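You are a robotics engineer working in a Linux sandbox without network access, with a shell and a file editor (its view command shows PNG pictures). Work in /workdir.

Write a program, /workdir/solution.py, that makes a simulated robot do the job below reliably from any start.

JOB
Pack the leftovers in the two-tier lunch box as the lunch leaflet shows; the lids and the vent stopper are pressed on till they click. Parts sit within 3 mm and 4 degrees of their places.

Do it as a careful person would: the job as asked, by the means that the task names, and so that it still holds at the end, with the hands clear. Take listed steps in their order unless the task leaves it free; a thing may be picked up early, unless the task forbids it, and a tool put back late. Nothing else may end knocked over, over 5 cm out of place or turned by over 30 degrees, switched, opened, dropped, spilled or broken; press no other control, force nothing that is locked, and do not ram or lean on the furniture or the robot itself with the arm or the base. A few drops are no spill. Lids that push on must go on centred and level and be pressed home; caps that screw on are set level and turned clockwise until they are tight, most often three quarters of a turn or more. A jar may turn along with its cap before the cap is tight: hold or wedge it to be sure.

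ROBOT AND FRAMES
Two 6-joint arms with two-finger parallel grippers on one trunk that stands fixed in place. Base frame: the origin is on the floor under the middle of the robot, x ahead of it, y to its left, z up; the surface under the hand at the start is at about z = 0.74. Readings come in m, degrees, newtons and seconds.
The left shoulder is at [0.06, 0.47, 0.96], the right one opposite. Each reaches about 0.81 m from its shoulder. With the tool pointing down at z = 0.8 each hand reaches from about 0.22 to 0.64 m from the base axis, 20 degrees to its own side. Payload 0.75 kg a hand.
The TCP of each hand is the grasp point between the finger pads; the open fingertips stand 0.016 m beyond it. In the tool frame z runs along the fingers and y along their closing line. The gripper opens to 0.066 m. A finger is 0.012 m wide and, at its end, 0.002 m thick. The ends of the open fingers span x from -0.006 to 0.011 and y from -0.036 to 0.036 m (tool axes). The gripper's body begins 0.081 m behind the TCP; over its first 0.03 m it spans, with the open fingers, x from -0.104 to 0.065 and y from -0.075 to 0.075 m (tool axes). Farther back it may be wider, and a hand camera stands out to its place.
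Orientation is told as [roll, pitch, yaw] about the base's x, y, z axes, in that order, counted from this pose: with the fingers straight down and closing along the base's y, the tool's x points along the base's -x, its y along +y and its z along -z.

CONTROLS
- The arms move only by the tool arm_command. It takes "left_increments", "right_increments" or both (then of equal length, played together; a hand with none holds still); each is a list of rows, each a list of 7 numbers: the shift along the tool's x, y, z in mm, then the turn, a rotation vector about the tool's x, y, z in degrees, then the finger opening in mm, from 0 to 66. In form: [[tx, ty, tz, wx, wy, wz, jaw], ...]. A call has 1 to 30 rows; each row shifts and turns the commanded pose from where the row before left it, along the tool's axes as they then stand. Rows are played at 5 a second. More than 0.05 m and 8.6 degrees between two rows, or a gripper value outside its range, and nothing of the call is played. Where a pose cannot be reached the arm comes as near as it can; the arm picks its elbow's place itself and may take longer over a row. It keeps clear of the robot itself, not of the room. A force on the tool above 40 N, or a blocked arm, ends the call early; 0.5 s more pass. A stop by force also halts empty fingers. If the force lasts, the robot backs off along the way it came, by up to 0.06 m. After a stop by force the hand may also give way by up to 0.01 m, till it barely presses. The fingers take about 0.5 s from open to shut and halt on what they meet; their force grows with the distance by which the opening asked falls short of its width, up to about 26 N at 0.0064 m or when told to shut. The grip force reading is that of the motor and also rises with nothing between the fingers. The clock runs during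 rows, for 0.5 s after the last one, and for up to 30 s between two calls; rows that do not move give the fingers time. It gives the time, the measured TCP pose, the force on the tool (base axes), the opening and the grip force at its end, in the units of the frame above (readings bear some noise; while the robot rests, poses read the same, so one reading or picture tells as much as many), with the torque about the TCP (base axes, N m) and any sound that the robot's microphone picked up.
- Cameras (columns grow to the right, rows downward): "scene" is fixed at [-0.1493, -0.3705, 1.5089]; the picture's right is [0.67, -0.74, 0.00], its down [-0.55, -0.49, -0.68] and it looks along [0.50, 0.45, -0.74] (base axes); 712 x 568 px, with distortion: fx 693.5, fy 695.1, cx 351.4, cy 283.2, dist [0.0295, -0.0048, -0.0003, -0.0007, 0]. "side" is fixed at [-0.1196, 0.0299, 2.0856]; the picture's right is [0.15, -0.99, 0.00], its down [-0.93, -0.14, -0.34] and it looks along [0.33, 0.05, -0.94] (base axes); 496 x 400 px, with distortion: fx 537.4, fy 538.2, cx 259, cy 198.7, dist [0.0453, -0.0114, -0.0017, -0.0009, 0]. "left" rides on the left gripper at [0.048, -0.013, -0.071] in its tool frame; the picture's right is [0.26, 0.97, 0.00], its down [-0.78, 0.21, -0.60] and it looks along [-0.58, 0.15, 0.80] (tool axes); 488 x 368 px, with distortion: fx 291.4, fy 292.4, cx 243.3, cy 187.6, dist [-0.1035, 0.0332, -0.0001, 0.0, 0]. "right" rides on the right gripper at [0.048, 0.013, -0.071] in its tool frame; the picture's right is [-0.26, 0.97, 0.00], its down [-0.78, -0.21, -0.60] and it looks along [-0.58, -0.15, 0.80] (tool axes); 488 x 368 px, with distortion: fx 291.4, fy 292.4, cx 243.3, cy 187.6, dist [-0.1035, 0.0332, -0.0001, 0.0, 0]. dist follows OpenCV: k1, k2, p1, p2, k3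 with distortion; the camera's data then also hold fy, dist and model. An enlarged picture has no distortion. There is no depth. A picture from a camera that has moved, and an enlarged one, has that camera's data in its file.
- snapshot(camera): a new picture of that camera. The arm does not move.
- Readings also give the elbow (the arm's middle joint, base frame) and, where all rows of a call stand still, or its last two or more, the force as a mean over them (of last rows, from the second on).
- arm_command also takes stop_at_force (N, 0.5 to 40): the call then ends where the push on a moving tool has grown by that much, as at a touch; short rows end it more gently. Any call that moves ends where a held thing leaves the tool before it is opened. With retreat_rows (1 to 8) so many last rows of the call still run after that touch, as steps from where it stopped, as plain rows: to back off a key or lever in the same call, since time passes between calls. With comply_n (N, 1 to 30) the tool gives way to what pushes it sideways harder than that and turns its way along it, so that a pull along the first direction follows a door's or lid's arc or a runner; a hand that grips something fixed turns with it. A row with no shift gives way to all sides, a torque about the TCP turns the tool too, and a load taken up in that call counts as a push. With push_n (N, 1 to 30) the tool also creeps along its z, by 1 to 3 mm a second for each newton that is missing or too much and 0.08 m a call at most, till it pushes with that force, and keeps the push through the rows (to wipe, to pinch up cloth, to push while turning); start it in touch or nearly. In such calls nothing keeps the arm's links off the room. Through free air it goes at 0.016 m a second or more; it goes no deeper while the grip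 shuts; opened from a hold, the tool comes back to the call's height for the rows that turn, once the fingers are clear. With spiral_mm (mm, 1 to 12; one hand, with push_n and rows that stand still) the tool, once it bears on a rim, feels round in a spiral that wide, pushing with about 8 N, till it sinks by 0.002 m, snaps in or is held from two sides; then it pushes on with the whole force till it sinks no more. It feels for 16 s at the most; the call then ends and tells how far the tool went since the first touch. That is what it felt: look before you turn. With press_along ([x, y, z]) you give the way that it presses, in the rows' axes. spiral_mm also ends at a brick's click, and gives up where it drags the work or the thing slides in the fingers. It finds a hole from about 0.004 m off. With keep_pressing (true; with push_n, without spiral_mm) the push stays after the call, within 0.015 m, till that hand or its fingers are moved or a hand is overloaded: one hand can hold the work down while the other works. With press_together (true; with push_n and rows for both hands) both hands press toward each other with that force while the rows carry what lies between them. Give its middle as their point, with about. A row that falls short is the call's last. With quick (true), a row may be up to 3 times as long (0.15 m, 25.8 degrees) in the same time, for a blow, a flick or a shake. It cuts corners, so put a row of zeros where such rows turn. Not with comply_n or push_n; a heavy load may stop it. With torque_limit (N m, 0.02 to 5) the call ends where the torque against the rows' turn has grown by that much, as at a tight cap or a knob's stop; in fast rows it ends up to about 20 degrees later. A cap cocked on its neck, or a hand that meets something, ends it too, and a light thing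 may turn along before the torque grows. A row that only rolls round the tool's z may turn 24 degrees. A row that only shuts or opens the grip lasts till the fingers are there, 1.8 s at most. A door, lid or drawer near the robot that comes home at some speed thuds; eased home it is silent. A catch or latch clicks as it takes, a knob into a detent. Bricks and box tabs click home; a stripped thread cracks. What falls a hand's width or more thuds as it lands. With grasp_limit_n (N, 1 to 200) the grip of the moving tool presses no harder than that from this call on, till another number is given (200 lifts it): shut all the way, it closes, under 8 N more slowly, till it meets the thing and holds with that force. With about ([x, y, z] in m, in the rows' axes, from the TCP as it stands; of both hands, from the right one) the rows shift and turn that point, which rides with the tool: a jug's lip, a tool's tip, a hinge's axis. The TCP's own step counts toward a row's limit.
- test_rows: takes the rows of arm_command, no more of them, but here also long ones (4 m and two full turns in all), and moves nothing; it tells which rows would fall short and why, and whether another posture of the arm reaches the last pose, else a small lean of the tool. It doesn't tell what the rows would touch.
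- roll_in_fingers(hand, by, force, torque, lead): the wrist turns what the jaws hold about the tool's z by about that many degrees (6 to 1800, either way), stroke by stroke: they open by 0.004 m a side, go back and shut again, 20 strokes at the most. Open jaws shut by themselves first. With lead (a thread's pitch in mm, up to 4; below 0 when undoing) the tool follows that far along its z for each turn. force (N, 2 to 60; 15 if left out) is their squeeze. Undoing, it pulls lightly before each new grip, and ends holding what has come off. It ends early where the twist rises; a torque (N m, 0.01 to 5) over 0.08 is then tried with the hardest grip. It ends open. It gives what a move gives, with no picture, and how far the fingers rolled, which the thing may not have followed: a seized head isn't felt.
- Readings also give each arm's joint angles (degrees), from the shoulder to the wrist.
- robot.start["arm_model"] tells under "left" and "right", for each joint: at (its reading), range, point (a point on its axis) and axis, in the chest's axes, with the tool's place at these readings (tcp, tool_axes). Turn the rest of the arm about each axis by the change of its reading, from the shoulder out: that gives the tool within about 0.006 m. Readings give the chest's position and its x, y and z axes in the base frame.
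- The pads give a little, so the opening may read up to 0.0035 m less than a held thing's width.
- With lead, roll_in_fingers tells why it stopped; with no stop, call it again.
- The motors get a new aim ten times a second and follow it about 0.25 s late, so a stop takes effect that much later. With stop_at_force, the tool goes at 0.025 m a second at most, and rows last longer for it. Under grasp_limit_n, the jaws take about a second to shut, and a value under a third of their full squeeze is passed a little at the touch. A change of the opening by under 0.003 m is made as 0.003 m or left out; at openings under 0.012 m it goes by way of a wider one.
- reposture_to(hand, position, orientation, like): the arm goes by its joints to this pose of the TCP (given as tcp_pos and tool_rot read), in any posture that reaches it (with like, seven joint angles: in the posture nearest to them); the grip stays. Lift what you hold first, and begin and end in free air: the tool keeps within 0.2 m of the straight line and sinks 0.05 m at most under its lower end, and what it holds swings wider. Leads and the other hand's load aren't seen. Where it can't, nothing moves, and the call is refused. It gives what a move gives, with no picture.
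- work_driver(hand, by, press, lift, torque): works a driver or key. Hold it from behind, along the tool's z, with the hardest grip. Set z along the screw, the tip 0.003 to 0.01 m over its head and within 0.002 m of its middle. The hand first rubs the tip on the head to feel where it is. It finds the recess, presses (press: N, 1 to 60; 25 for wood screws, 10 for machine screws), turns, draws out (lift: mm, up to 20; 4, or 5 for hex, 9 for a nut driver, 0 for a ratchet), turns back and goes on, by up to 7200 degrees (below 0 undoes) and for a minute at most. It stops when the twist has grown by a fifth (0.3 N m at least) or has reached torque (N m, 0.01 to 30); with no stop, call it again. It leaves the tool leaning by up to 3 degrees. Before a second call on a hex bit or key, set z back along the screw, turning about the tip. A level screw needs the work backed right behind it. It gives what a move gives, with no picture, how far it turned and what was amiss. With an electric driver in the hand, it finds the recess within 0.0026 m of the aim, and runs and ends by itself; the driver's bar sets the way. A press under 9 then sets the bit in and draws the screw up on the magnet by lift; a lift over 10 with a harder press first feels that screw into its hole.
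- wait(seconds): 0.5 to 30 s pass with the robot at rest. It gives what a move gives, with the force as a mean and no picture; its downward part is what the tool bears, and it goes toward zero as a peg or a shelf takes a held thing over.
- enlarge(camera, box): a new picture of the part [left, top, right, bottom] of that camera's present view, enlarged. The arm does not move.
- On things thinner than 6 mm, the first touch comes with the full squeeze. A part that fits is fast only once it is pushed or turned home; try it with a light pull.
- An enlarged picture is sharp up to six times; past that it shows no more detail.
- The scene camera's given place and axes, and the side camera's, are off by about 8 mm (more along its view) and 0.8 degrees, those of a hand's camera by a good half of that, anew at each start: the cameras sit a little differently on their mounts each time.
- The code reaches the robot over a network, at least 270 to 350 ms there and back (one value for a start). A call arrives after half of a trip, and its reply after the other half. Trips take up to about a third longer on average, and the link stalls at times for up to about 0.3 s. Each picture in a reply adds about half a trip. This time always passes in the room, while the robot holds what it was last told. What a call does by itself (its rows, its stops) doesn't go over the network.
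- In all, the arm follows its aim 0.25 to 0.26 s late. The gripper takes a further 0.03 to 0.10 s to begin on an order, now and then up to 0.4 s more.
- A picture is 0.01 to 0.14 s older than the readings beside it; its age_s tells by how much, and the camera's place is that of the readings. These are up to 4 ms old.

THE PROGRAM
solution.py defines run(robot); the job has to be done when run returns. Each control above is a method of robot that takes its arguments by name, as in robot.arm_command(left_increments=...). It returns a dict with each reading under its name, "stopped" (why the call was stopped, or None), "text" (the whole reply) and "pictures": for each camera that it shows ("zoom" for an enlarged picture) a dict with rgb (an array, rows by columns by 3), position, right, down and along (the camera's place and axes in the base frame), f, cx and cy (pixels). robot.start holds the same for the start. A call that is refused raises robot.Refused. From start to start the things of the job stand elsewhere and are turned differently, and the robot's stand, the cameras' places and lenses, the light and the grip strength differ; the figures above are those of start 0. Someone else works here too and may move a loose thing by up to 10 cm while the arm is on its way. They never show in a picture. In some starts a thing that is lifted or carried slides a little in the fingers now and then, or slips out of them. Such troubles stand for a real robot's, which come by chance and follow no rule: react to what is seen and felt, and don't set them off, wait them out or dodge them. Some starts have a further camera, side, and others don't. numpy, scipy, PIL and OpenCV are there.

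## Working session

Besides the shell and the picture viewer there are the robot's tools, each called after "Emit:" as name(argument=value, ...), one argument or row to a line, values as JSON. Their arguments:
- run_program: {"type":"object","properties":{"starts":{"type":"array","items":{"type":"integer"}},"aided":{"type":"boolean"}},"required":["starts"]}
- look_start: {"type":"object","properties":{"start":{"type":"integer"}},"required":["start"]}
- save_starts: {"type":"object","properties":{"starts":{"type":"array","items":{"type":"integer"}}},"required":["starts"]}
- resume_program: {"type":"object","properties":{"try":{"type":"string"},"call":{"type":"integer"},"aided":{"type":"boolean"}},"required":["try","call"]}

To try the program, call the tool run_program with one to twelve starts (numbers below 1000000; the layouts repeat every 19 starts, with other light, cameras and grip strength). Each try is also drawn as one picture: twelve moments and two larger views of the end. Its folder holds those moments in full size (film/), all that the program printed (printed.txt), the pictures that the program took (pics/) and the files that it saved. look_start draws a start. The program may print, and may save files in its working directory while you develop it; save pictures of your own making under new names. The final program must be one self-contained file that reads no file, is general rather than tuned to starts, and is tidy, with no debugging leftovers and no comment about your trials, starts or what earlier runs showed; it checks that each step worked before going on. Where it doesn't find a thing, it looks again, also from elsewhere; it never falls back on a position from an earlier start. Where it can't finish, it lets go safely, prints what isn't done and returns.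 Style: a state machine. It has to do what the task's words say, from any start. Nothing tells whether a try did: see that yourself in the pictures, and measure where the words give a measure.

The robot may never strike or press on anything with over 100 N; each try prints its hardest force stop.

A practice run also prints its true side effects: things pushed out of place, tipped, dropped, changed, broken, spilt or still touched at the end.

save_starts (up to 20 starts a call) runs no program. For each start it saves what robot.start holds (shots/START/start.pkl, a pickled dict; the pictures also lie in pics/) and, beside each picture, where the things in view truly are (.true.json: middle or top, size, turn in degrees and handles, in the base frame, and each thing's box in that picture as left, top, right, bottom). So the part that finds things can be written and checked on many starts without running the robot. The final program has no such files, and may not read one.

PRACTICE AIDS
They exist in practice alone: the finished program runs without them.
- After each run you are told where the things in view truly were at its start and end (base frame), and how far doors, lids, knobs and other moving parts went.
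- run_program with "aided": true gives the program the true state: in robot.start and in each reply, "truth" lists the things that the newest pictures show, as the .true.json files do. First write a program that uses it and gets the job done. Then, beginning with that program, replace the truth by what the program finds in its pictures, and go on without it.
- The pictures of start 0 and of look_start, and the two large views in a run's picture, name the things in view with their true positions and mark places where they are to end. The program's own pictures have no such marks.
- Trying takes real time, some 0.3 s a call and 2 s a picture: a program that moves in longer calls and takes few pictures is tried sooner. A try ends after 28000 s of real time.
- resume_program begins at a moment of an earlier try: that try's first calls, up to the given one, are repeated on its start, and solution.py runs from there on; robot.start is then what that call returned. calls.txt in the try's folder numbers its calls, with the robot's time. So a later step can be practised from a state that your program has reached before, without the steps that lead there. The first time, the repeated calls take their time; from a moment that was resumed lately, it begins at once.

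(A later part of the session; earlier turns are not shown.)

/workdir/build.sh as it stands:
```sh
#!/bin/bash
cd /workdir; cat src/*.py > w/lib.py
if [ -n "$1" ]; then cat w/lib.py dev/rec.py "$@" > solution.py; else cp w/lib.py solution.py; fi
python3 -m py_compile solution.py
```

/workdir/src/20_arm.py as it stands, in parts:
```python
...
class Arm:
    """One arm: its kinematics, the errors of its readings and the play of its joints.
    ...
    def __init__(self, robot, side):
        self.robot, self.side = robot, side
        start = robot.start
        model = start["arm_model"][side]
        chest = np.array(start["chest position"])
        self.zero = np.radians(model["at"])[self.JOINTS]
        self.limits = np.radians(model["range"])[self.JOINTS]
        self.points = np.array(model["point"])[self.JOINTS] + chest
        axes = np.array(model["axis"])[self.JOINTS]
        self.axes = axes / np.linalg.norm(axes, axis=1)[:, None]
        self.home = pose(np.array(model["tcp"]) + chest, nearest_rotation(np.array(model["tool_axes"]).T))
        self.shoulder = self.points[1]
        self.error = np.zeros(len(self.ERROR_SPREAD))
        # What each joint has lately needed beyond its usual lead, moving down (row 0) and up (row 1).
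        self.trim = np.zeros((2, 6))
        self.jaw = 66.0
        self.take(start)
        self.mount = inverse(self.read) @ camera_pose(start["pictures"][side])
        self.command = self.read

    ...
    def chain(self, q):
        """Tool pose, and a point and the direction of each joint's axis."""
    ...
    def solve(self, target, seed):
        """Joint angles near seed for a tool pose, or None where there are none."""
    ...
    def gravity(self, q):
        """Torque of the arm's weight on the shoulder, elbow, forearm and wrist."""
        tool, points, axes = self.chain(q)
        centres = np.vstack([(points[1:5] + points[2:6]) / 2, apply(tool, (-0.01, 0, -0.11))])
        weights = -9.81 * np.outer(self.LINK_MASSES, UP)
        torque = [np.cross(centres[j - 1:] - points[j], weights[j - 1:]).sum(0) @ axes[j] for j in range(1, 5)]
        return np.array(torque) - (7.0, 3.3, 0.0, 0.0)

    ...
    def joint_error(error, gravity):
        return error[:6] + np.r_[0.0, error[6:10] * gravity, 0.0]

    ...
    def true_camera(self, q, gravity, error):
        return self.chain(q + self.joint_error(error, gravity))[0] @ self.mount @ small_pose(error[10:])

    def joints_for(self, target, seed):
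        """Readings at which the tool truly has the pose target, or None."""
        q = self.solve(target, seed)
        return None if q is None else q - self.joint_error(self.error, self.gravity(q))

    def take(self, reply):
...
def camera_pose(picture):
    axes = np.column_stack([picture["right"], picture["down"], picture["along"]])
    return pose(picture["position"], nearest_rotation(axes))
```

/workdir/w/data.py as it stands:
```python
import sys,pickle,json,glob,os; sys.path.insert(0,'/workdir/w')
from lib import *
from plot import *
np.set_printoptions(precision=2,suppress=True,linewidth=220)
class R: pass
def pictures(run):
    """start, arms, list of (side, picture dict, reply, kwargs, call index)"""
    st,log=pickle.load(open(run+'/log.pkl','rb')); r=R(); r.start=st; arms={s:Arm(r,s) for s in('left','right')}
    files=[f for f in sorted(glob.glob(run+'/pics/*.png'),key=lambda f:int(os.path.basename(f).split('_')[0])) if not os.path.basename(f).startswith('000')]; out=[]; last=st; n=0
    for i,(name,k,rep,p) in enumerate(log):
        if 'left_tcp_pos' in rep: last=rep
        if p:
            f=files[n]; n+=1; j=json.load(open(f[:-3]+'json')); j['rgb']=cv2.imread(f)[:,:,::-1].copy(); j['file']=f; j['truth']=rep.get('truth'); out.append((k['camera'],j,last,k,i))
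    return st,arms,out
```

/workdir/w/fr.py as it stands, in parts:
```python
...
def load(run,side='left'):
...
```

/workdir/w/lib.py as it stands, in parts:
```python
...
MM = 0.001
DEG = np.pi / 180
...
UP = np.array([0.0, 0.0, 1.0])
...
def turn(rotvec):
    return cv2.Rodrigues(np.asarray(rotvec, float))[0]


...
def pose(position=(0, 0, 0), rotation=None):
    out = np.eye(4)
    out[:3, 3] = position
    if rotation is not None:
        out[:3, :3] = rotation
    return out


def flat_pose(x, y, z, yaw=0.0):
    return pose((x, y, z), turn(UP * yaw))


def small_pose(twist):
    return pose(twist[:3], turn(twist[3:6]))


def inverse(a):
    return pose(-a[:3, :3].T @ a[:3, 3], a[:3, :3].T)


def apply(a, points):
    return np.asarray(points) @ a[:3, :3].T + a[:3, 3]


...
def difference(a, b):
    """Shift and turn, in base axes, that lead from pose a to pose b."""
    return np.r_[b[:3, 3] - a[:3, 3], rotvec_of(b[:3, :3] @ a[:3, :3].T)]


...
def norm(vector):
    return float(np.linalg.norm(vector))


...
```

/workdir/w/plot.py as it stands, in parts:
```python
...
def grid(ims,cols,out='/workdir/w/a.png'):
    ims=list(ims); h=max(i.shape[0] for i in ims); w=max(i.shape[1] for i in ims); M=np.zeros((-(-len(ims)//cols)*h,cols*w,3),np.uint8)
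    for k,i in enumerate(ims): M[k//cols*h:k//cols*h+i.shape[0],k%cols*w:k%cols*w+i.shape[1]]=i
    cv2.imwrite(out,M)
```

View /workdir/w/a.png

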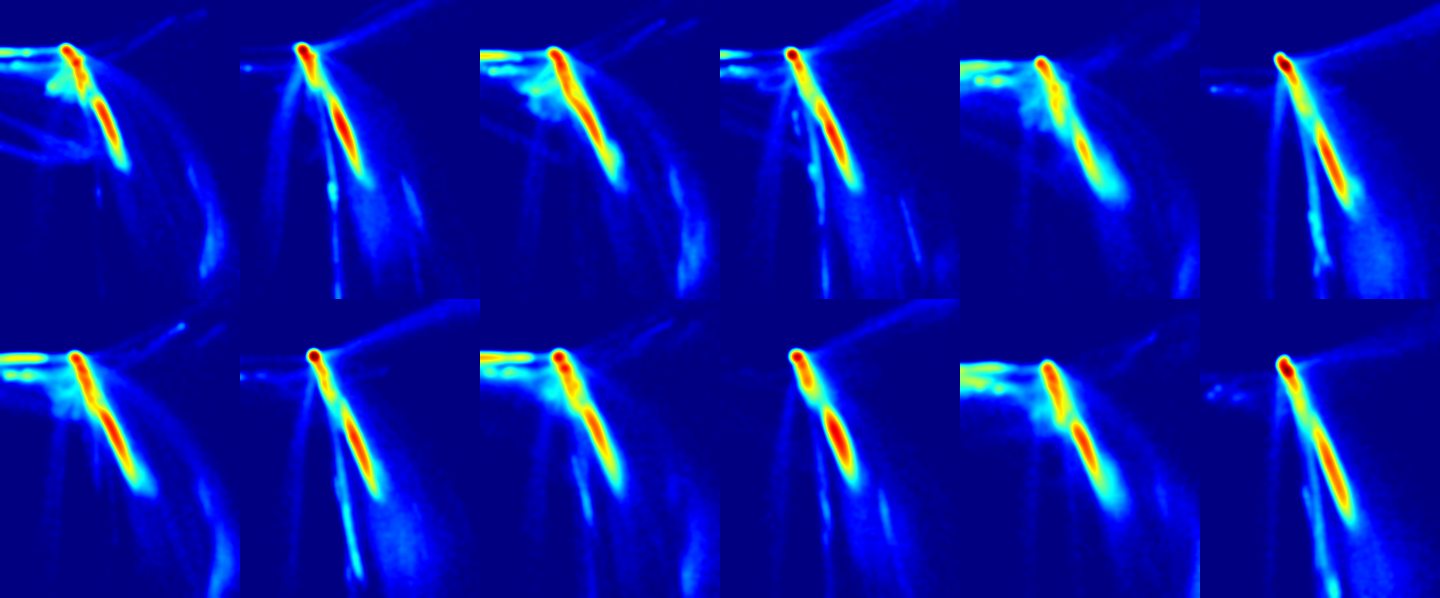

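```bash
cd /workdir && cat > src/30_shapes.py <<'E'


# ---------------------------------------------------------------- the things of the job

def rings(*profile, count=32):
    """Points of a round body from (radius, height) pairs in mm."""
    angles = np.arange(count) * 2 * np.pi / count
    return MM * np.vstack([np.c_[r * np.cos(angles), r * np.sin(angles), np.full(count, z)] for r, z in profile])


def block(length, width, bottom, top, corner=0.0):
    """Points of an upright block with rounded corners, from sizes in mm."""
    points = rings((corner, bottom), (corner, top), count=16) @ turn(UP * np.pi / 16).T
    points[:, :2] += np.sign(points[:, :2] + 1e-12 * np.sign(rings((1, 0), (1, 0), count=16)[:, :2] @ turn(
        UP * np.pi / 16).T[:2, :2])) * (np.array([length, width]) / 2 - corner) * MM
    return points


def ball(radius, height, count=9):
    angles = np.linspace(-80, 80, count) * DEG
    return rings(*zip(radius * np.cos(angles), height / 2 * (1 + np.sin(angles))))


class Kind:
    """Look and size of one kind of thing. Its frame stands on the middle of its underside."""

    def __init__(self, name, colour, points, period=None, exact=True):
        self.name, self.colour, self.points = name, colour, points
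        self.period = period  # turn after which it looks the same; None if it is round
        self.exact = exact
        self.size = np.r_[2 * np.abs(points[:, :2]).max(0), points[:, 2].max()]
        self.height = self.size[2]


LOWER_TIER = Kind("lower tier", "teal", block(196, 130, 0, 54, 7), np.pi)
UPPER_TIER = Kind("upper tier", "cream", block(196, 130, 6, 54, 7), np.pi)
BOX_LID = Kind("lid", "teal", block(196, 130, 6, 9, 2), np.pi)
DIVIDER = Kind("divider", "orange", block(123, 4, 0, 36, 1), np.pi)
CHICKEN = Kind("chicken piece", "roast", rings((15, 0), (20, 6), (19, 14), (12, 21)) * (1.75, 1, 1), 2 * np.pi, False)
SPINACH = Kind("spinach clump", "green", rings((13, 0), (16, 5), (15, 11), (9, 16)), exact=False)
RICE = Kind("rice ball", "rice", rings((16, 0), (21, 8), (21, 20), (16, 29), (8, 32)), exact=False)
POT = Kind("sauce pot", "sauce", rings((18, 23), (18, 26)))
POT_LID = Kind("pot lid", "pink", rings((22.5, 0), (22.5, 9)))
CUP = Kind("fluted cup", "yellow", rings((17.5, 0), (24, 23)))
PLUM = Kind("plum", "purple", ball(15.5, 30))
STOPPER = Kind("vent stopper", "orange", rings((10, 0), (10, 13)))


class Thing:
    def __init__(self, kind, where):
        self.kind, self.pose = kind, where
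E
cat > src/40_vision.py <<'E'


# ---------------------------------------------------------------- seeing

# For each colour, the ranges of hue (degrees), saturation and brightness: score 0, 1, 1, 0 at the four marks.
ANY = (-2, -1, 2, 3)
COLOURS = {
    "teal": ((145, 160, 200, 215), (0.12, 0.35, 2, 3), (0.03, 0.08, 2, 3)),
    "cream": ((25, 40, 80, 110), (0.02, 0.06, 0.25, 0.35), (0.3, 0.5, 2, 3)),
    "orange": ((5, 14, 30, 37), (0.5, 0.7, 2, 3), (0.1, 0.2, 2, 3)),
    "roast": ((5, 14, 40, 48), (0.4, 0.65, 2, 3), (0.05, 0.12, 2, 3)),
    "green": ((50, 62, 130, 160), (0.15, 0.35, 2, 3), (-1, 0, 0.5, 0.7)),
    "rice": ((15, 28, 60, 80), (0.04, 0.1, 0.28, 0.38), (0.15, 0.3, 2, 3)),
    "sauce": ((37, 43, 65, 80), (0.15, 0.35, 2, 3), (0.2, 0.4, 2, 3)),
    "yellow": ((38, 44, 65, 80), (0.4, 0.6, 2, 3), (0.1, 0.2, 2, 3)),
    "pink": ((300, 315, 350, 359), (0.25, 0.45, 2, 3), (0.15, 0.3, 2, 3)),
    "purple": ((270, 295, 350, 360), (0.12, 0.3, 2, 3), (0.0, 0.03, 0.5, 0.65)),
}


def sample(image, pixels, outside=0.0):
    pixels = np.asarray(pixels, np.float32)
    return cv2.remap(image, pixels[..., 0], pixels[..., 1], cv2.INTER_LINEAR, borderValue=outside)


def white_balance(pictures):
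    """Gains that make the commonest near-grey of the pictures neutral."""
    pixels = np.vstack([picture["rgb"][::2, ::2].reshape(-1, 3) for picture in pictures]).astype(float)
    pixels = np.log(pixels[(pixels.max(1) < 245) & (pixels.min(1) > 60)])
    edges = np.arange(-0.18, 0.181, 0.006)
    counts = np.histogram2d(pixels[:, 0] - pixels[:, 1], pixels[:, 2] - pixels[:, 1], (edges, edges))[0]
    red, blue = np.unravel_index(ndimage.gaussian_filter(counts, 2).argmax(), counts.shape)
    return np.exp(-np.array([edges[red] + 0.003, 0.0, edges[blue] + 0.003])).astype(np.float32)


class View:
    """A picture of a hand camera, with the arm's readings at the time."""

    def __init__(self, arm, picture):
        self.arm, self.gap = arm, arm.gap
        self.rgb = cv2.GaussianBlur(picture["rgb"].astype(np.float32) / 255, (0, 0), 0.7)
        self.focus, self.middle = picture["f"], np.array([picture["cx"], picture["cy"]])
        self.q = arm.solve(camera_pose(picture) @ inverse(arm.mount), arm.q)
        self.load = arm.gravity(self.q)
        self.jitter = np.zeros(6)
        self.scores = {}
        self.refresh()

    def refresh(self):
        self.camera = displaced(self.arm.true_camera(self.q, self.load, self.arm.error), self.jitter)

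    def pixels(self, local):
        return self.middle + self.focus * local[..., :2] / np.maximum(local[..., 2:], 1e-3)

    def project(self, points):
        return self.pixels(apply(inverse(self.camera), points))

    def score(self, colour):
        if colour not in self.scores:
            # A channel that is nearly clipped says little about the cast.
            gains = 1 + (self.arm.balance - 1) * np.clip((1 - self.rgb) / 0.15, 0, 1)
            hsv = cv2.cvtColor(self.rgb * gains, cv2.COLOR_RGB2HSV)
            parts = [np.interp(hsv[..., i], marks, (0, 1, 1, 0)) for i, marks in enumerate(COLOURS[colour])]
            self.scores[colour] = np.prod(parts, 0).astype(np.float32)
        return self.scores[colour]


def outline(view, points, where, spacing=4.0):
    """Model points along the outline of a convex body in a view, with their pixels and outward normals."""
    local = apply(inverse(view.camera) @ where, points)
    if local[:, 2].min() < 0.02:
        return np.empty((0, 3)), np.empty((0, 2)), np.empty((0, 2))
    pixels = view.pixels(local)
    hull = cv2.convexHull(pixels.astype(np.float32), returnPoints=False).ravel()
    following = np.roll(hull, -1)
    sides = pixels[following] - pixels[hull]
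    lengths = np.linalg.norm(sides, axis=1) + 1e-9
    ends = np.cumsum(lengths)
    count = int(np.clip(ends[-1] / spacing, 24, 300))
    marks = (np.arange(count) + 0.5) * ends[-1] / count
    side = np.searchsorted(ends, marks)
    share = (1 - (ends[side] - marks) / lengths[side])[:, None]
    model = points[hull[side]] * (1 - share) + points[following[side]] * share
    normals = sides[side][:, ::-1] * (1, -1) / lengths[side][:, None]
    return model, view.project(apply(where, model)), normals


class Sighting:
    """The edges of one thing in one view, sought within reach pixels of where it is expected."""

    def __init__(self, view, thing, reach):
        self.view, self.thing, self.swell = view, thing, 0.0
        points, pixels, normals = outline(view, thing.kind.points, thing.pose)
        width = int(max(4, reach))
        steps = np.arange(-2 * reach - width, 2 * reach + width + 1) / 2
        lines = pixels[:, None] + steps[:, None] * normals[:, None]
        self.seen = self.found = 0.0
        self.points, self.normals, self.offsets = points[:0], normals[:0], np.empty(0)
        if not len(points):
            return
        hidden = sample(view.hidden, lines, 1.0) > 0.1
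        profile = sample(view.score(thing.kind.colour), lines)
        sums = np.cumsum(profile, 1)
        drop = (2 * sums[:, width:-width] - sums[:, :-2 * width] - sums[:, 2 * width:]) / width
        drop[ndimage.maximum_filter1d(hidden, 7, 1)[:, width:-width]] = 0
        best = width + (drop * np.exp(-0.5 * (steps[width:-width] / reach) ** 2)).argmax(1)
        rows = np.arange(len(points))
        strength = drop[rows, best - width]
        # The colours tell which edge it is; the steepest change of the picture tells just where it lies.
        slope = np.linalg.norm(np.gradient(sample(view.rgb, lines), axis=1), axis=2)
        near = slope ** 4 * np.exp(-0.5 * ((steps - steps[best, None] - 0.25) / 1.0) ** 2) + 1e-20
        shift = (near * steps).sum(1) / near.sum(1)
        visible = ~hidden[:, len(steps) // 2 - 3:len(steps) // 2 + 4].any(1)
        good = visible & (strength > 0.25)
        self.seen, self.found = visible.mean(), good.sum() / max(1, visible.sum())
        self.points, self.normals = points[good], normals[good]
        self.offsets = (pixels[good] * normals[good]).sum(1) + shift[good]

    def misses(self):
        """Distance of each edge from the outline in pixels, the edge's place, and its pixels per metre there."""
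        view = self.view
        world = apply(self.thing.pose, self.points)
        local = apply(inverse(view.camera), world)
        slant = (local[:, :2] * self.normals).sum(1) / local[:, 2]
        gradient = (np.c_[self.normals, -slant] * (view.focus / local[:, 2:])) @ view.camera[:3, :3].T
        return (view.pixels(local) * self.normals).sum(1) - self.offsets + self.swell, world, gradient


def displaced(a, twist):
    """Pose a, shifted and turned about its own origin along the base axes."""
    return pose(a[:3, 3] + twist[:3], turn(twist[3:]) @ a[:3, :3])


JITTER = np.r_[[0.3 * MM] * 3, [0.06 * DEG] * 3]


def adjust(sightings, priors, arms=(), blur=1.0, rounds=3):
    """Moves things, and the calibration of the given arms, till the outlines lie on the edges.

    priors gives for each thing that may move its expected pose and the spread about it.
    """
    sightings = [s for s in sightings if len(s.points) > 3]
    views = [view for view in dict.fromkeys(s.view for s in sightings) if view.arm in arms]
    columns, size = {}, 0
    for group, width in ((priors, 6), (arms, len(Arm.ERROR_SPREAD)), (views, 6), (sightings, 1)):
        for member in group:
            columns[member] = np.arange(size, size + width)
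            size += width
    for _ in range(rounds):
        spread, offset = np.ones(size), np.zeros(size)
        for thing, (expected, leeway) in priors.items():
            spread[columns[thing]], offset[columns[thing]] = leeway, difference(expected, thing.pose)
        for arm in arms:
            spread[columns[arm]], offset[columns[arm]] = arm.ERROR_SPREAD, arm.error
        for view in views:
            spread[columns[view]], offset[columns[view]] = JITTER, view.jitter
        levers = {view: view.arm.camera_levers(view.q, view.load) for view in views}
        normal, pull = np.zeros((size, size)), np.zeros(size)
        for s in sightings:
            miss, world, gradient = s.misses()
            scale = np.linalg.norm(gradient, axis=1).mean()
            noise = np.hypot(0.5 * blur, (0.1 if s.thing.kind.exact else 0.8) * MM * scale)
            spread[columns[s]], offset[columns[s]] = noise, s.swell
            parts, used = [np.ones((len(miss), 1))], [s]
            if s.thing in priors:
                parts.append(np.c_[gradient, np.cross(world - s.thing.pose[:3, 3], gradient)])
                used.append(s.thing)
            if s.view in levers:
                moved = -np.c_[gradient, np.cross(world - s.view.camera[:3, 3], gradient)]
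                parts += [moved, moved @ levers[s.view]]
                used += [s.view, s.view.arm]
            jacobian, index = np.hstack(parts), np.concatenate([columns[member] for member in used])
            # Neighbouring edges err alike, so a long outline counts for less than its length.
            weight = min(1.0, 3 / np.sqrt(len(miss))) / (noise ** 2 + 0.5 * miss ** 2)
            normal[np.ix_(index, index)] += jacobian.T @ (jacobian * weight[:, None])
            pull[index] += jacobian.T @ (weight * miss)
        spread = np.maximum(spread, 1e-9)
        step = -spread * np.linalg.solve(normal * np.outer(spread, spread) + np.eye(size),
                                         pull * spread + offset / spread)
        for thing in priors:
            thing.pose = displaced(thing.pose, step[columns[thing]])
        for arm in arms:
            arm.error = arm.error + step[columns[arm]]
        for view in views:
            view.jitter += step[columns[view]]
            view.refresh()
        for s in sightings:
            s.swell += step[columns[s]][0]
E
python3 - <<'E'
s=open('/workdir/src/30_shapes.py').read()
a=s.index('    points = rings((corner, bottom)'); b=s.index('def ball')
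s=s[:a]+'''    arcs = rings((1000, 0), (1000, 0), count=16) @ turn(UP * np.pi / 16).T
    points = arcs * corner + np.sign(arcs) * (length / 2 - corner, width / 2 - corner, 0)
    points[:, 2] = np.repeat((bottom, top), 16)
    return points * MM


'''+s[b:]
s=s.replace("bottom, top, corner=0.0","bottom, top, corner=0.5")
open('/workdir/src/30_shapes.py','w').write(s)
s=open('/workdir/src/20_arm.py').read()
s=s.replace('''    def joints_for(''','''    def camera_levers(self, q, gravity):
        """How the camera shifts and turns with each part of the calibration."""
        camera, points, axes = self.chain(q + self.joint_error(self.error, gravity))
        camera = camera @ self.mount @ small_pose(self.error[10:])
        joints = np.vstack([np.cross(axes, camera[:3, 3] - points).T, axes.T])
        return np.hstack([joints, joints[:, 1:5] * gravity, np.kron(np.eye(2), camera[:3, :3])])

    def joints_for(''')
s=s.replace("        self.jaw = 66.0\n","        self.jaw = 66.0\n        self.balance = np.ones(3, np.float32)\n")
open('/workdir/src/20_arm.py','w').write(s)
E
./build.sh; ls runs/007_start5/pics/*.png | wc -l; python3 - <<'E'
import sys; sys.path.insert(0,'/workdir/w')
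from data import *
log=pickle.load(open('/workdir/runs/007_start5/log.pkl','rb'))
for i,l in enumerate(log):
    if l[0] in('enlarge','snapshot'): print(i,l[1].get('camera'),l[1].get('box'),g,end=' | ')
    elif 'left_finger_gap' in l[2]: g=l[2]['left_finger_gap']
E
```

```text
45
4 scene [219, 136, 377, 263] 0.066 | 5 scene [148, 47, 445, 284] 0.066 | 7 scene [219, 136, 377, 263] 0.0 | 9 scene [219, 136, 377, 263] 0.0 | 10 scene [148, 47, 445, 284] 0.0 | 13 left [0, 0, 488, 368] 0.066 | 14 left [130, 60, 400, 260] 0.066 | 16 left [0, 0, 488, 368] 0.05 | 17 left [130, 60, 400, 260] 0.05 | 19 left [0, 0, 488, 368] 0.035 | 20 left [130, 60, 400, 260] 0.035 | 22 left [0, 0, 488, 368] 0.0201 | 23 left [130, 60, 400, 260] 0.0201 | 25 left [0, 0, 488, 368] 0.0 | 26 left [130, 60, 400, 260] 0.0 | 29 left [0, 0, 488, 368] 0.066 | 32 left [0, 0, 488, 368] 0.066 | 35 left [0, 0, 488, 368] 0.066 | 38 left [0, 0, 488, 368] 0.066 | 41 left [0, 0, 488, 368] 0.066 | 44 left [0, 0, 488, 368] 0.066 | 47 left [0, 0, 488, 368] 0.066 | 50 left [0, 0, 488, 368] 0.066 | 53 left [0, 0, 488, 368] 0.066 | 56 left [0, 0, 488, 368] 0.066 | 59 left [0, 0, 488, 368] 0.066 | 62 left [0, 0, 488, 368] 0.066 | 65 left [0, 0, 488, 368] 0.066 | 68 left [0, 0, 488, 368] 0.066 | 71 left [0, 0, 488, 368] 0.066 | 74 left [0, 0, 488, 368] 0.066 | 77 left [0, 0, 488, 368] 0.066 | 80 left [0, 0, 488, 368] 0.066 | 83 left [0, 0, 488, 368] 0.066 | 86 left [0, 0, 488, 368] 0.066 | 89 left [0, 0, 488, 368] 0.066 | 92 left [0, 0, 488, 368] 0.066 | 95 left [0, 0, 488, 368] 0.066 | 98 left [0, 0, 488, 368] 0.066 | 101 left [0, 0, 488, 368] 0.066 | 104 left [0, 0, 488, 368] 0.066 | 
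```

```bash
cd /workdir && cat > w/fing.py <<'E'
from data import *
fs=sorted(glob.glob('runs/007_start5/pics/*.png'))[4:]
fs=[f for f in fs if 'zoom' in f][5:15]
st=pickle.load(open('shots/5/start.pkl','rb')); r=R(); r.start=st; a=Arm(r,'left')
ims=[]
for f,g in zip(fs[0::2],(66,50,35,20,0)):
    j=json.load(open(f[:-3]+'json')); im=cv2.imread(f); im=(255*(im/255.)**.5).astype(np.uint8); im=cv2.resize(im,None,fx=1.3,fy=1.3)
    for sg in(1,-1):
        P=np.array([[x,sg*(g/2+y),16-h] for h in(0,25,50) for x in(-5.5-.3*h,5.5+.3*h) for y in(.08*h,1.5+.41*h)])*MM
        L=apply(inverse(a.mount),P); uv=(L[:,:2]/L[:,2:]*j['f']+[j['cx'],j['cy']])*1.3
        for p in uv: cv2.circle(im,tuple(int(v) for v in p),2,(0,0,255),-1)
    ims.append(im)
grid(ims,3)
print(a.mount)
E
python3 w/fing.py
```

```text
[[ 0.26 -0.78 -0.58  0.05]
 [ 0.97  0.2   0.15 -0.01]
 [ 0.   -0.6   0.8  -0.07]
 [ 0.    0.    0.    1.  ]]
```

View /workdir/w/a.png

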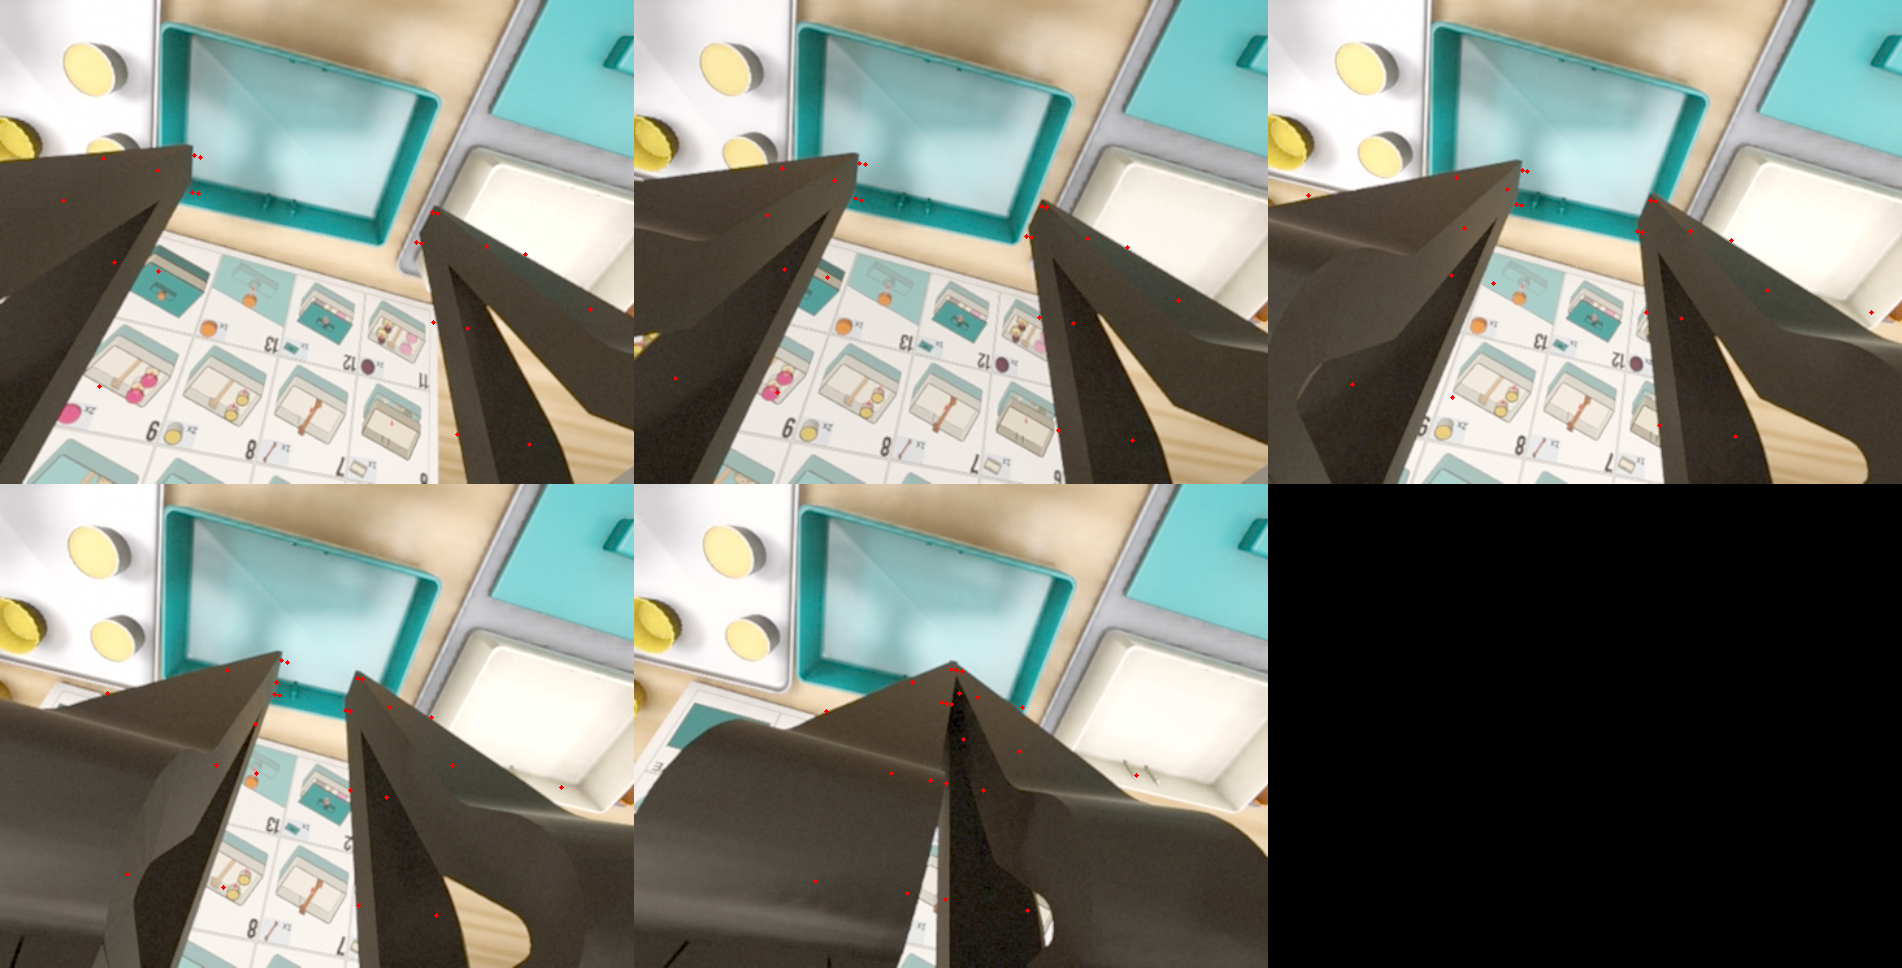

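```bash
cd /workdir && python3 - <<'E'
s=open('src/30_shapes.py').read()
s=s.replace('''    def __init__(self, name, colour, points, period=None, exact=True):
        self.name, self.colour, self.points = name, colour, points
''','''    def __init__(self, name, colour, parts, period=None, exact=True):
        self.name, self.colour = name, colour
        self.parts = parts if isinstance(parts, list) else [parts]  # convex bodies
        self.points = points = np.vstack(self.parts)
''')
s=s.replace('''class Thing:''','''def finger(gap, sign, lengths=(0, 45)):
    """Corners of a finger in the tool frame, at some lengths (mm) behind its tip."""
    return MM * np.array([(x, sign * (gap / 2 / MM + y), 16 - h) for h in lengths
                          for x in (-5.5 - 0.2 * h, 5.5 + 0.33 * h) for y in (0.08 * h, 1.5 + 0.41 * h)])


def carriage(gap, sign):
    return MM * np.array([(x, sign * (gap / 2 / MM + y), z) for x in (0, 26) for y in (6, 36) for z in (-34, -50)])


class Thing:''')
open('src/30_shapes.py','w').write(s)
s=open('src/40_vision.py').read()
s=s.replace('''        self.scores = {}
        self.refresh()
''','''        self.scores = {}
        self.refresh()
        self.hidden = np.zeros(self.rgb.shape[:2], np.float32)
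        mount = inverse(arm.mount @ small_pose(arm.error[10:]))
        for sign in (1, -1):
            for part in (finger(self.gap, sign, (0, 70)), carriage(self.gap, sign)):
                self.cover(self.pixels(apply(mount, part)), 4)

    def cover(self, pixels, margin):
        hull = cv2.convexHull(np.clip(pixels, -9000, 9000).round().astype(np.int32))
        cv2.fillConvexPoly(self.hidden, hull, 1.0)
        cv2.polylines(self.hidden, [hull], True, 1.0, 2 * margin)
''')
a=s.index("def outline("); b=s.index("class Sighting")
s=s[:a]+'''def outline(view, parts, where, spacing=4.0):
    """Model points along the outline of some convex bodies in a view, with their pixels and outward normals."""
    hulls, found = [], [np.empty((0, 9))]
    for points in parts:
        local = apply(inverse(view.camera) @ where, points)
        if local[:, 2].min() < 0.015:
            continue
        pixels = view.pixels(local)
        hull = cv2.convexHull(pixels.astype(np.float32), returnPoints=False).ravel()
        following = np.roll(hull, -1)
        sides = pixels[following] - pixels[hull]
        lengths = np.linalg.norm(sides, axis=1) + 1e-9
        normals = sides[:, ::-1] * (1, -1) / lengths[:, None]
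        ends = np.cumsum(lengths)
        count = int(np.clip(ends[-1] / spacing, 24, 300))
        marks = (np.arange(count) + 0.5) * ends[-1] / count
        side = np.searchsorted(ends, marks)
        share = (1 - (ends[side] - marks) / lengths[side])[:, None]
        model = points[hull[side]] * (1 - share) + points[following[side]] * share
        found.append(np.c_[model, view.project(apply(where, model)), normals[side], np.full(count, len(hulls))])
        hulls.append((normals, (normals * pixels[hull]).sum(1)))
    found = np.vstack([part for part in found if len(part)] or [np.empty((0, 8))])
    for index, (normals, offsets) in enumerate(hulls):
        found = found[(found[:, 7] == index) | ((found[:, 3:5] @ normals.T - offsets).max(1) > 1.5)]
    return found[:, :3], found[:, 3:5], found[:, 5:7]


'''+s[b:]
s=s.replace("hulls, found = [], [np.empty((0, 9))]","hulls, found = [], [np.empty((0, 8))]").replace("found = np.vstack([part for part in found if len(part)] or [np.empty((0, 8))])","found = np.vstack(found)")
s=s.replace("outline(view, thing.kind.points, thing.pose)","outline(view, thing.kind.parts, thing.pose)")
s=s.replace('''    for _ in range(rounds):
        spread, offset''','''    for _ in range(rounds):
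        spread, offset''').replace("spread[columns[arm]], offset[columns[arm]] = arm.ERROR_SPREAD, arm.error","spread[columns[arm]], offset[columns[arm]] = arm.spread, arm.error - arm.expected")
s=s.replace("(arms, len(Arm.ERROR_SPREAD))","(arms, 16)")
open('src/40_vision.py','w').write(s)
s=open('src/20_arm.py').read()
s=s.replace("        self.error = np.zeros(len(self.ERROR_SPREAD))\n","        self.error, self.expected, self.spread = np.zeros(16), np.zeros(16), self.ERROR_SPREAD.copy()\n")
open('src/20_arm.py','w').write(s)
E
./build.sh; cat >> w/data.py <<'E'
KN={'lower lunch box tier':LOWER_TIER,'upper lunch box tier':UPPER_TIER,'divider':DIVIDER,'leftover chicken piece':CHICKEN,'leftover spinach clump':SPINACH,'rice ball':RICE,'sauce pot':POT,'fluted cup':CUP,'small plum':PLUM}
def truth_things(tr):
    return [Thing(KN[t['name']],flat_pose(*t['centre'][:2],t['foot_top_z'][0],t['yaw']*DEG+(np.pi/2 if t['name']=='divider' else 0))) for t in tr if t['name'] in KN and not t['tilt']]
def views_of(run,full=True):
    st,arms,P=pictures(run); V=[]
    for s,a in arms.items():
        pp=[p for p in P if p[0]==s and (not full or p[3].get('box')==[0,0,488,368])]
        if pp: a.balance=white_balance([p[1] for p in pp[:8]])
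        for _,j,rep,k,i in pp: a.take(rep); v=View(a,j); v.file=j['file']; v.truth=j['truth']; v.index=i; V.append(v)
    return st,arms,V
def draw(v,things,scale=1.0,sight=(),hid=True):
    im=(v.rgb[:,:,::-1]**.8*255).astype(np.uint8).copy()
    if hid: im[v.hidden>0]//=2; im[v.hidden>0,0]+=50
    im=cv2.resize(im,None,fx=scale,fy=scale,interpolation=cv2.INTER_CUBIC)
    for t in things:
        for p in outline(v,t.kind.parts,t.pose)[1]:
            if abs(p).max()<2000: cv2.circle(im,tuple(int(round(x)) for x in ((p+.5)*scale-.5)*8),int(8*.9),(0,0,255),-1,cv2.LINE_AA,3)
    for s in sight:
        if s.view is v and len(s.points):
            px=v.project(apply(s.thing.pose,s.points)); e=px+s.normals*(s.offsets-(px*s.normals).sum(1))[:,None]
            for p in e: cv2.circle(im,tuple(int(round(x)) for x in ((p+.5)*scale-.5)*8),int(8*.7),(255,0,0),-1,cv2.LINE_AA,3)
    return im
E
cat > w/boot.py <<'E'
from data import *
import time
for run in sys.argv[1:]:
    st,arms,V=views_of(run); T=truth_things(st['truth']); t0=time.time()
    pri={t:(t.pose.copy(),np.r_[.4*MM,.4*MM,0,0,0,.4*DEG]) for t in T}
    for reach,kinds in ((30,(LOWER_TIER,PLUM,SPINACH,CUP,CHICKEN)),)*3+((15,(LOWER_TIER,PLUM,SPINACH,CUP,CHICKEN)),)*2+((6,None),(3,None),(3,None)):
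        S=[Sighting(v,t,reach) for v in V for t in T if kinds is None or t.kind in kinds]; S=[s for s in S if s.seen>.3 and s.found>.4]
        adjust(S,pri,list(arms.values()),blur=reach/3)
    print(run,len(S),round(time.time()-t0,1))
    for a in arms.values(): print(a.side,a.error[:6]/DEG,a.error[6:10]/DEG,a.error[10:13]*1e3,a.error[13:]/DEG)
    print({k.name:(np.median(np.concatenate([abs(s.misses()[0]) for s in S if s.thing.kind is k]+[[0]])).round(2).item(),np.mean([s.swell for s in S if s.thing.kind is k]).round(2).item()) for k in KN.values()})
    print('jit',np.std([v.jitter for v in V],0)*np.r_[[1e3]*3,[1/DEG]*3])
    pickle.dump({s:a.error for s,a in arms.items()},open(run+'/cal.pkl','wb'))
    grid([draw(v,T,1,S) for v in V[:12]],4)
E
python3 w/boot.py runs/008_start{2,7,9,11,18,4} 2>&1 | sed 's/  */ /g'
```

```text
runs/008_start2 91 1.8
left [-0.58 0.33 -0.39 0.43 0.88 -1.5 ] [ 0.03 -0.23 -0.57 0.24] [-1.22 1.59 -5.11] [0.04 0.1 0.17]
right [-0.18 0.92 -0.97 -1.04 1.98 -0.68] [-0.08 0.15 -1.61 -0.29] [ 0.14 0.1 12.54] [-0.07 -0.15 -0.15]
{'lower tier': (0.27, -0.81), 'upper tier': (0.5, -0.02), 'divider': (0.2, -0.99), 'chicken piece': (0.75, 0.82), 'spinach clump': (0.49, 0.81), 'rice ball': (0.39, -0.1), 'sauce pot': (0.17, -0.04), 'fluted cup': (0.4, 0.11), 'plum': (0.13, -0.41)}
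jit [0.15 0.33 0.13 0.06 0.04 0.04]
runs/008_start7 81 1.7
left [ 0.83 -0.87 0.78 -0.84 -1.44 0.17] [ 0.04 -0.3 -0.31 -0.27] [ 1.64 -0.06 4.88] [ 0.01 -0.19 -0.18]
right [ 1.14 1.14 -1.37 -3.52 1.37 -0.3 ] [-0.02 -0.15 -1.8 0.54] [-0.65 -1.18 0.3 ] [ 0.04 -0. -0.01]
{'lower tier': (0.28, -0.82), 'upper tier': (0.31, -0.36), 'divider': (0.35, -0.99), 'chicken piece': (0.85, 0.73), 'spinach clump': (0.49, 0.72), 'rice ball': (0.5, -0.16), 'sauce pot': (0.17, -0.21), 'fluted cup': (0.49, 0.01), 'plum': (0.14, -0.17)}
jit [0.28 0.4 0.17 0.09 0.06 0.02]
runs/008_start9 91 1.8
left [-1.7 -0.37 0.33 3.42 1.12 3.91] [ 0.03 -0.48 -0.01 0.15] [-1.96 -1.29 -6.28] [ 0.49 0.13 -0.06]
right [ 1.05 -1.19 0.74 -0.58 -1.94 1.38] [ 0.13 -0.18 1.74 0.95] [ 1.92 -0.56 13.23] [0.04 0.08 0.1 ]
{'lower tier': (0.2, -0.73), 'upper tier': (0.2, -0.35), 'divider': (0.2, -0.83), 'chicken piece': (0.81, 0.98), 'spinach clump': (0.46, 0.84), 'rice ball': (0.42, -0.12), 'sauce pot': (0.2, -0.09), 'fluted cup': (0.29, 0.15), 'plum': (0.11, -0.34)}
jit [0.29 0.38 0.17 0.08 0.06 0.02]
runs/008_start11 85 1.4
left [ 0.31 -0.62 0.8 -0.39 -0.99 -5.47] [-0.01 0.02 -0.71 -0.18] [-0.21 1.15 2.08] [-0.1 -0.04 0.24]
right [-1.96 0.77 -1.28 2.13 3.85 -3.55] [-0.05 0.05 -2.79 0.12] [ 2.47 3.1 -11.7 ] [ 0.13 -0.43 -0.54]
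{'lower tier': (0.21, -0.8), 'upper tier': (0.35, -0.53), 'divider': (0.22, -1.26), 'chicken piece': (0.61, 0.3), 'spinach clump': (0.46, 0.59), 'rice ball': (0.33, -0.18), 'sauce pot': (0.14, -0.15), 'fluted cup': (0.32, 0.17), 'plum': (0.11, -0.42)}
jit [0.14 0.54 0.12 0.1 0.02 0.05]
runs/008_start18 97 1.7
left [ 0.61 -0.23 -0.14 -1.02 -0.14 1.78] [ 0.03 -0.06 -0.08 0.07] [3.49 1.09 1.81] [-0.72 -0.09 -0.22]
right [ 0.06 -0.87 0.78 0.7 -0.99 3.5 ] [ 0.07 -0.05 0.51 0.64] [ 6.76 4.21 -10.26] [-0.43 0.19 0.21]
{'lower tier': (0.2, -0.92), 'upper tier': (0.19, -0.17), 'divider': (0.23, -1.19), 'chicken piece': (0.68, 0.56), 'spinach clump': (0.48, 0.72), 'rice ball': (0.34, -0.23), 'sauce pot': (0.22, -0.26), 'fluted cup': (0.27, 0.03), 'plum': (0.11, -0.19)}
jit [0.17 0.12 0.15 0.03 0.04 0.03]
runs/008_start4 87 1.8
left [ 1.53 1.35 -0.62 -4.47 -0.28 3.91] [-0.08 -0.2 -0.71 0.27] [ 0.18 6.39 -3.8 ] [-0.08 0.35 0.07]
right [ 0.14 0.43 -0.71 -1.23 1.36 -2.85] [-0.06 -0.01 -0.96 0.07] [ 1.87 1.86 -7.31] [-0.3 0.15 -0.06]
{'lower tier': (0.19, -1.01), 'upper tier': (0.12, -0.18), 'divider': (0.22, -1.12), 'chicken piece': (0.74, 0.78), 'spinach clump': (0.5, 0.89), 'rice ball': (0.42, -0.05), 'sauce pot': (0.19, -0.13), 'fluted cup': (0.25, 0.32), 'plum': (0.11, -0.2)}
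jit [0.14 0.16 0.07 0.03 0.02 0.03]
```

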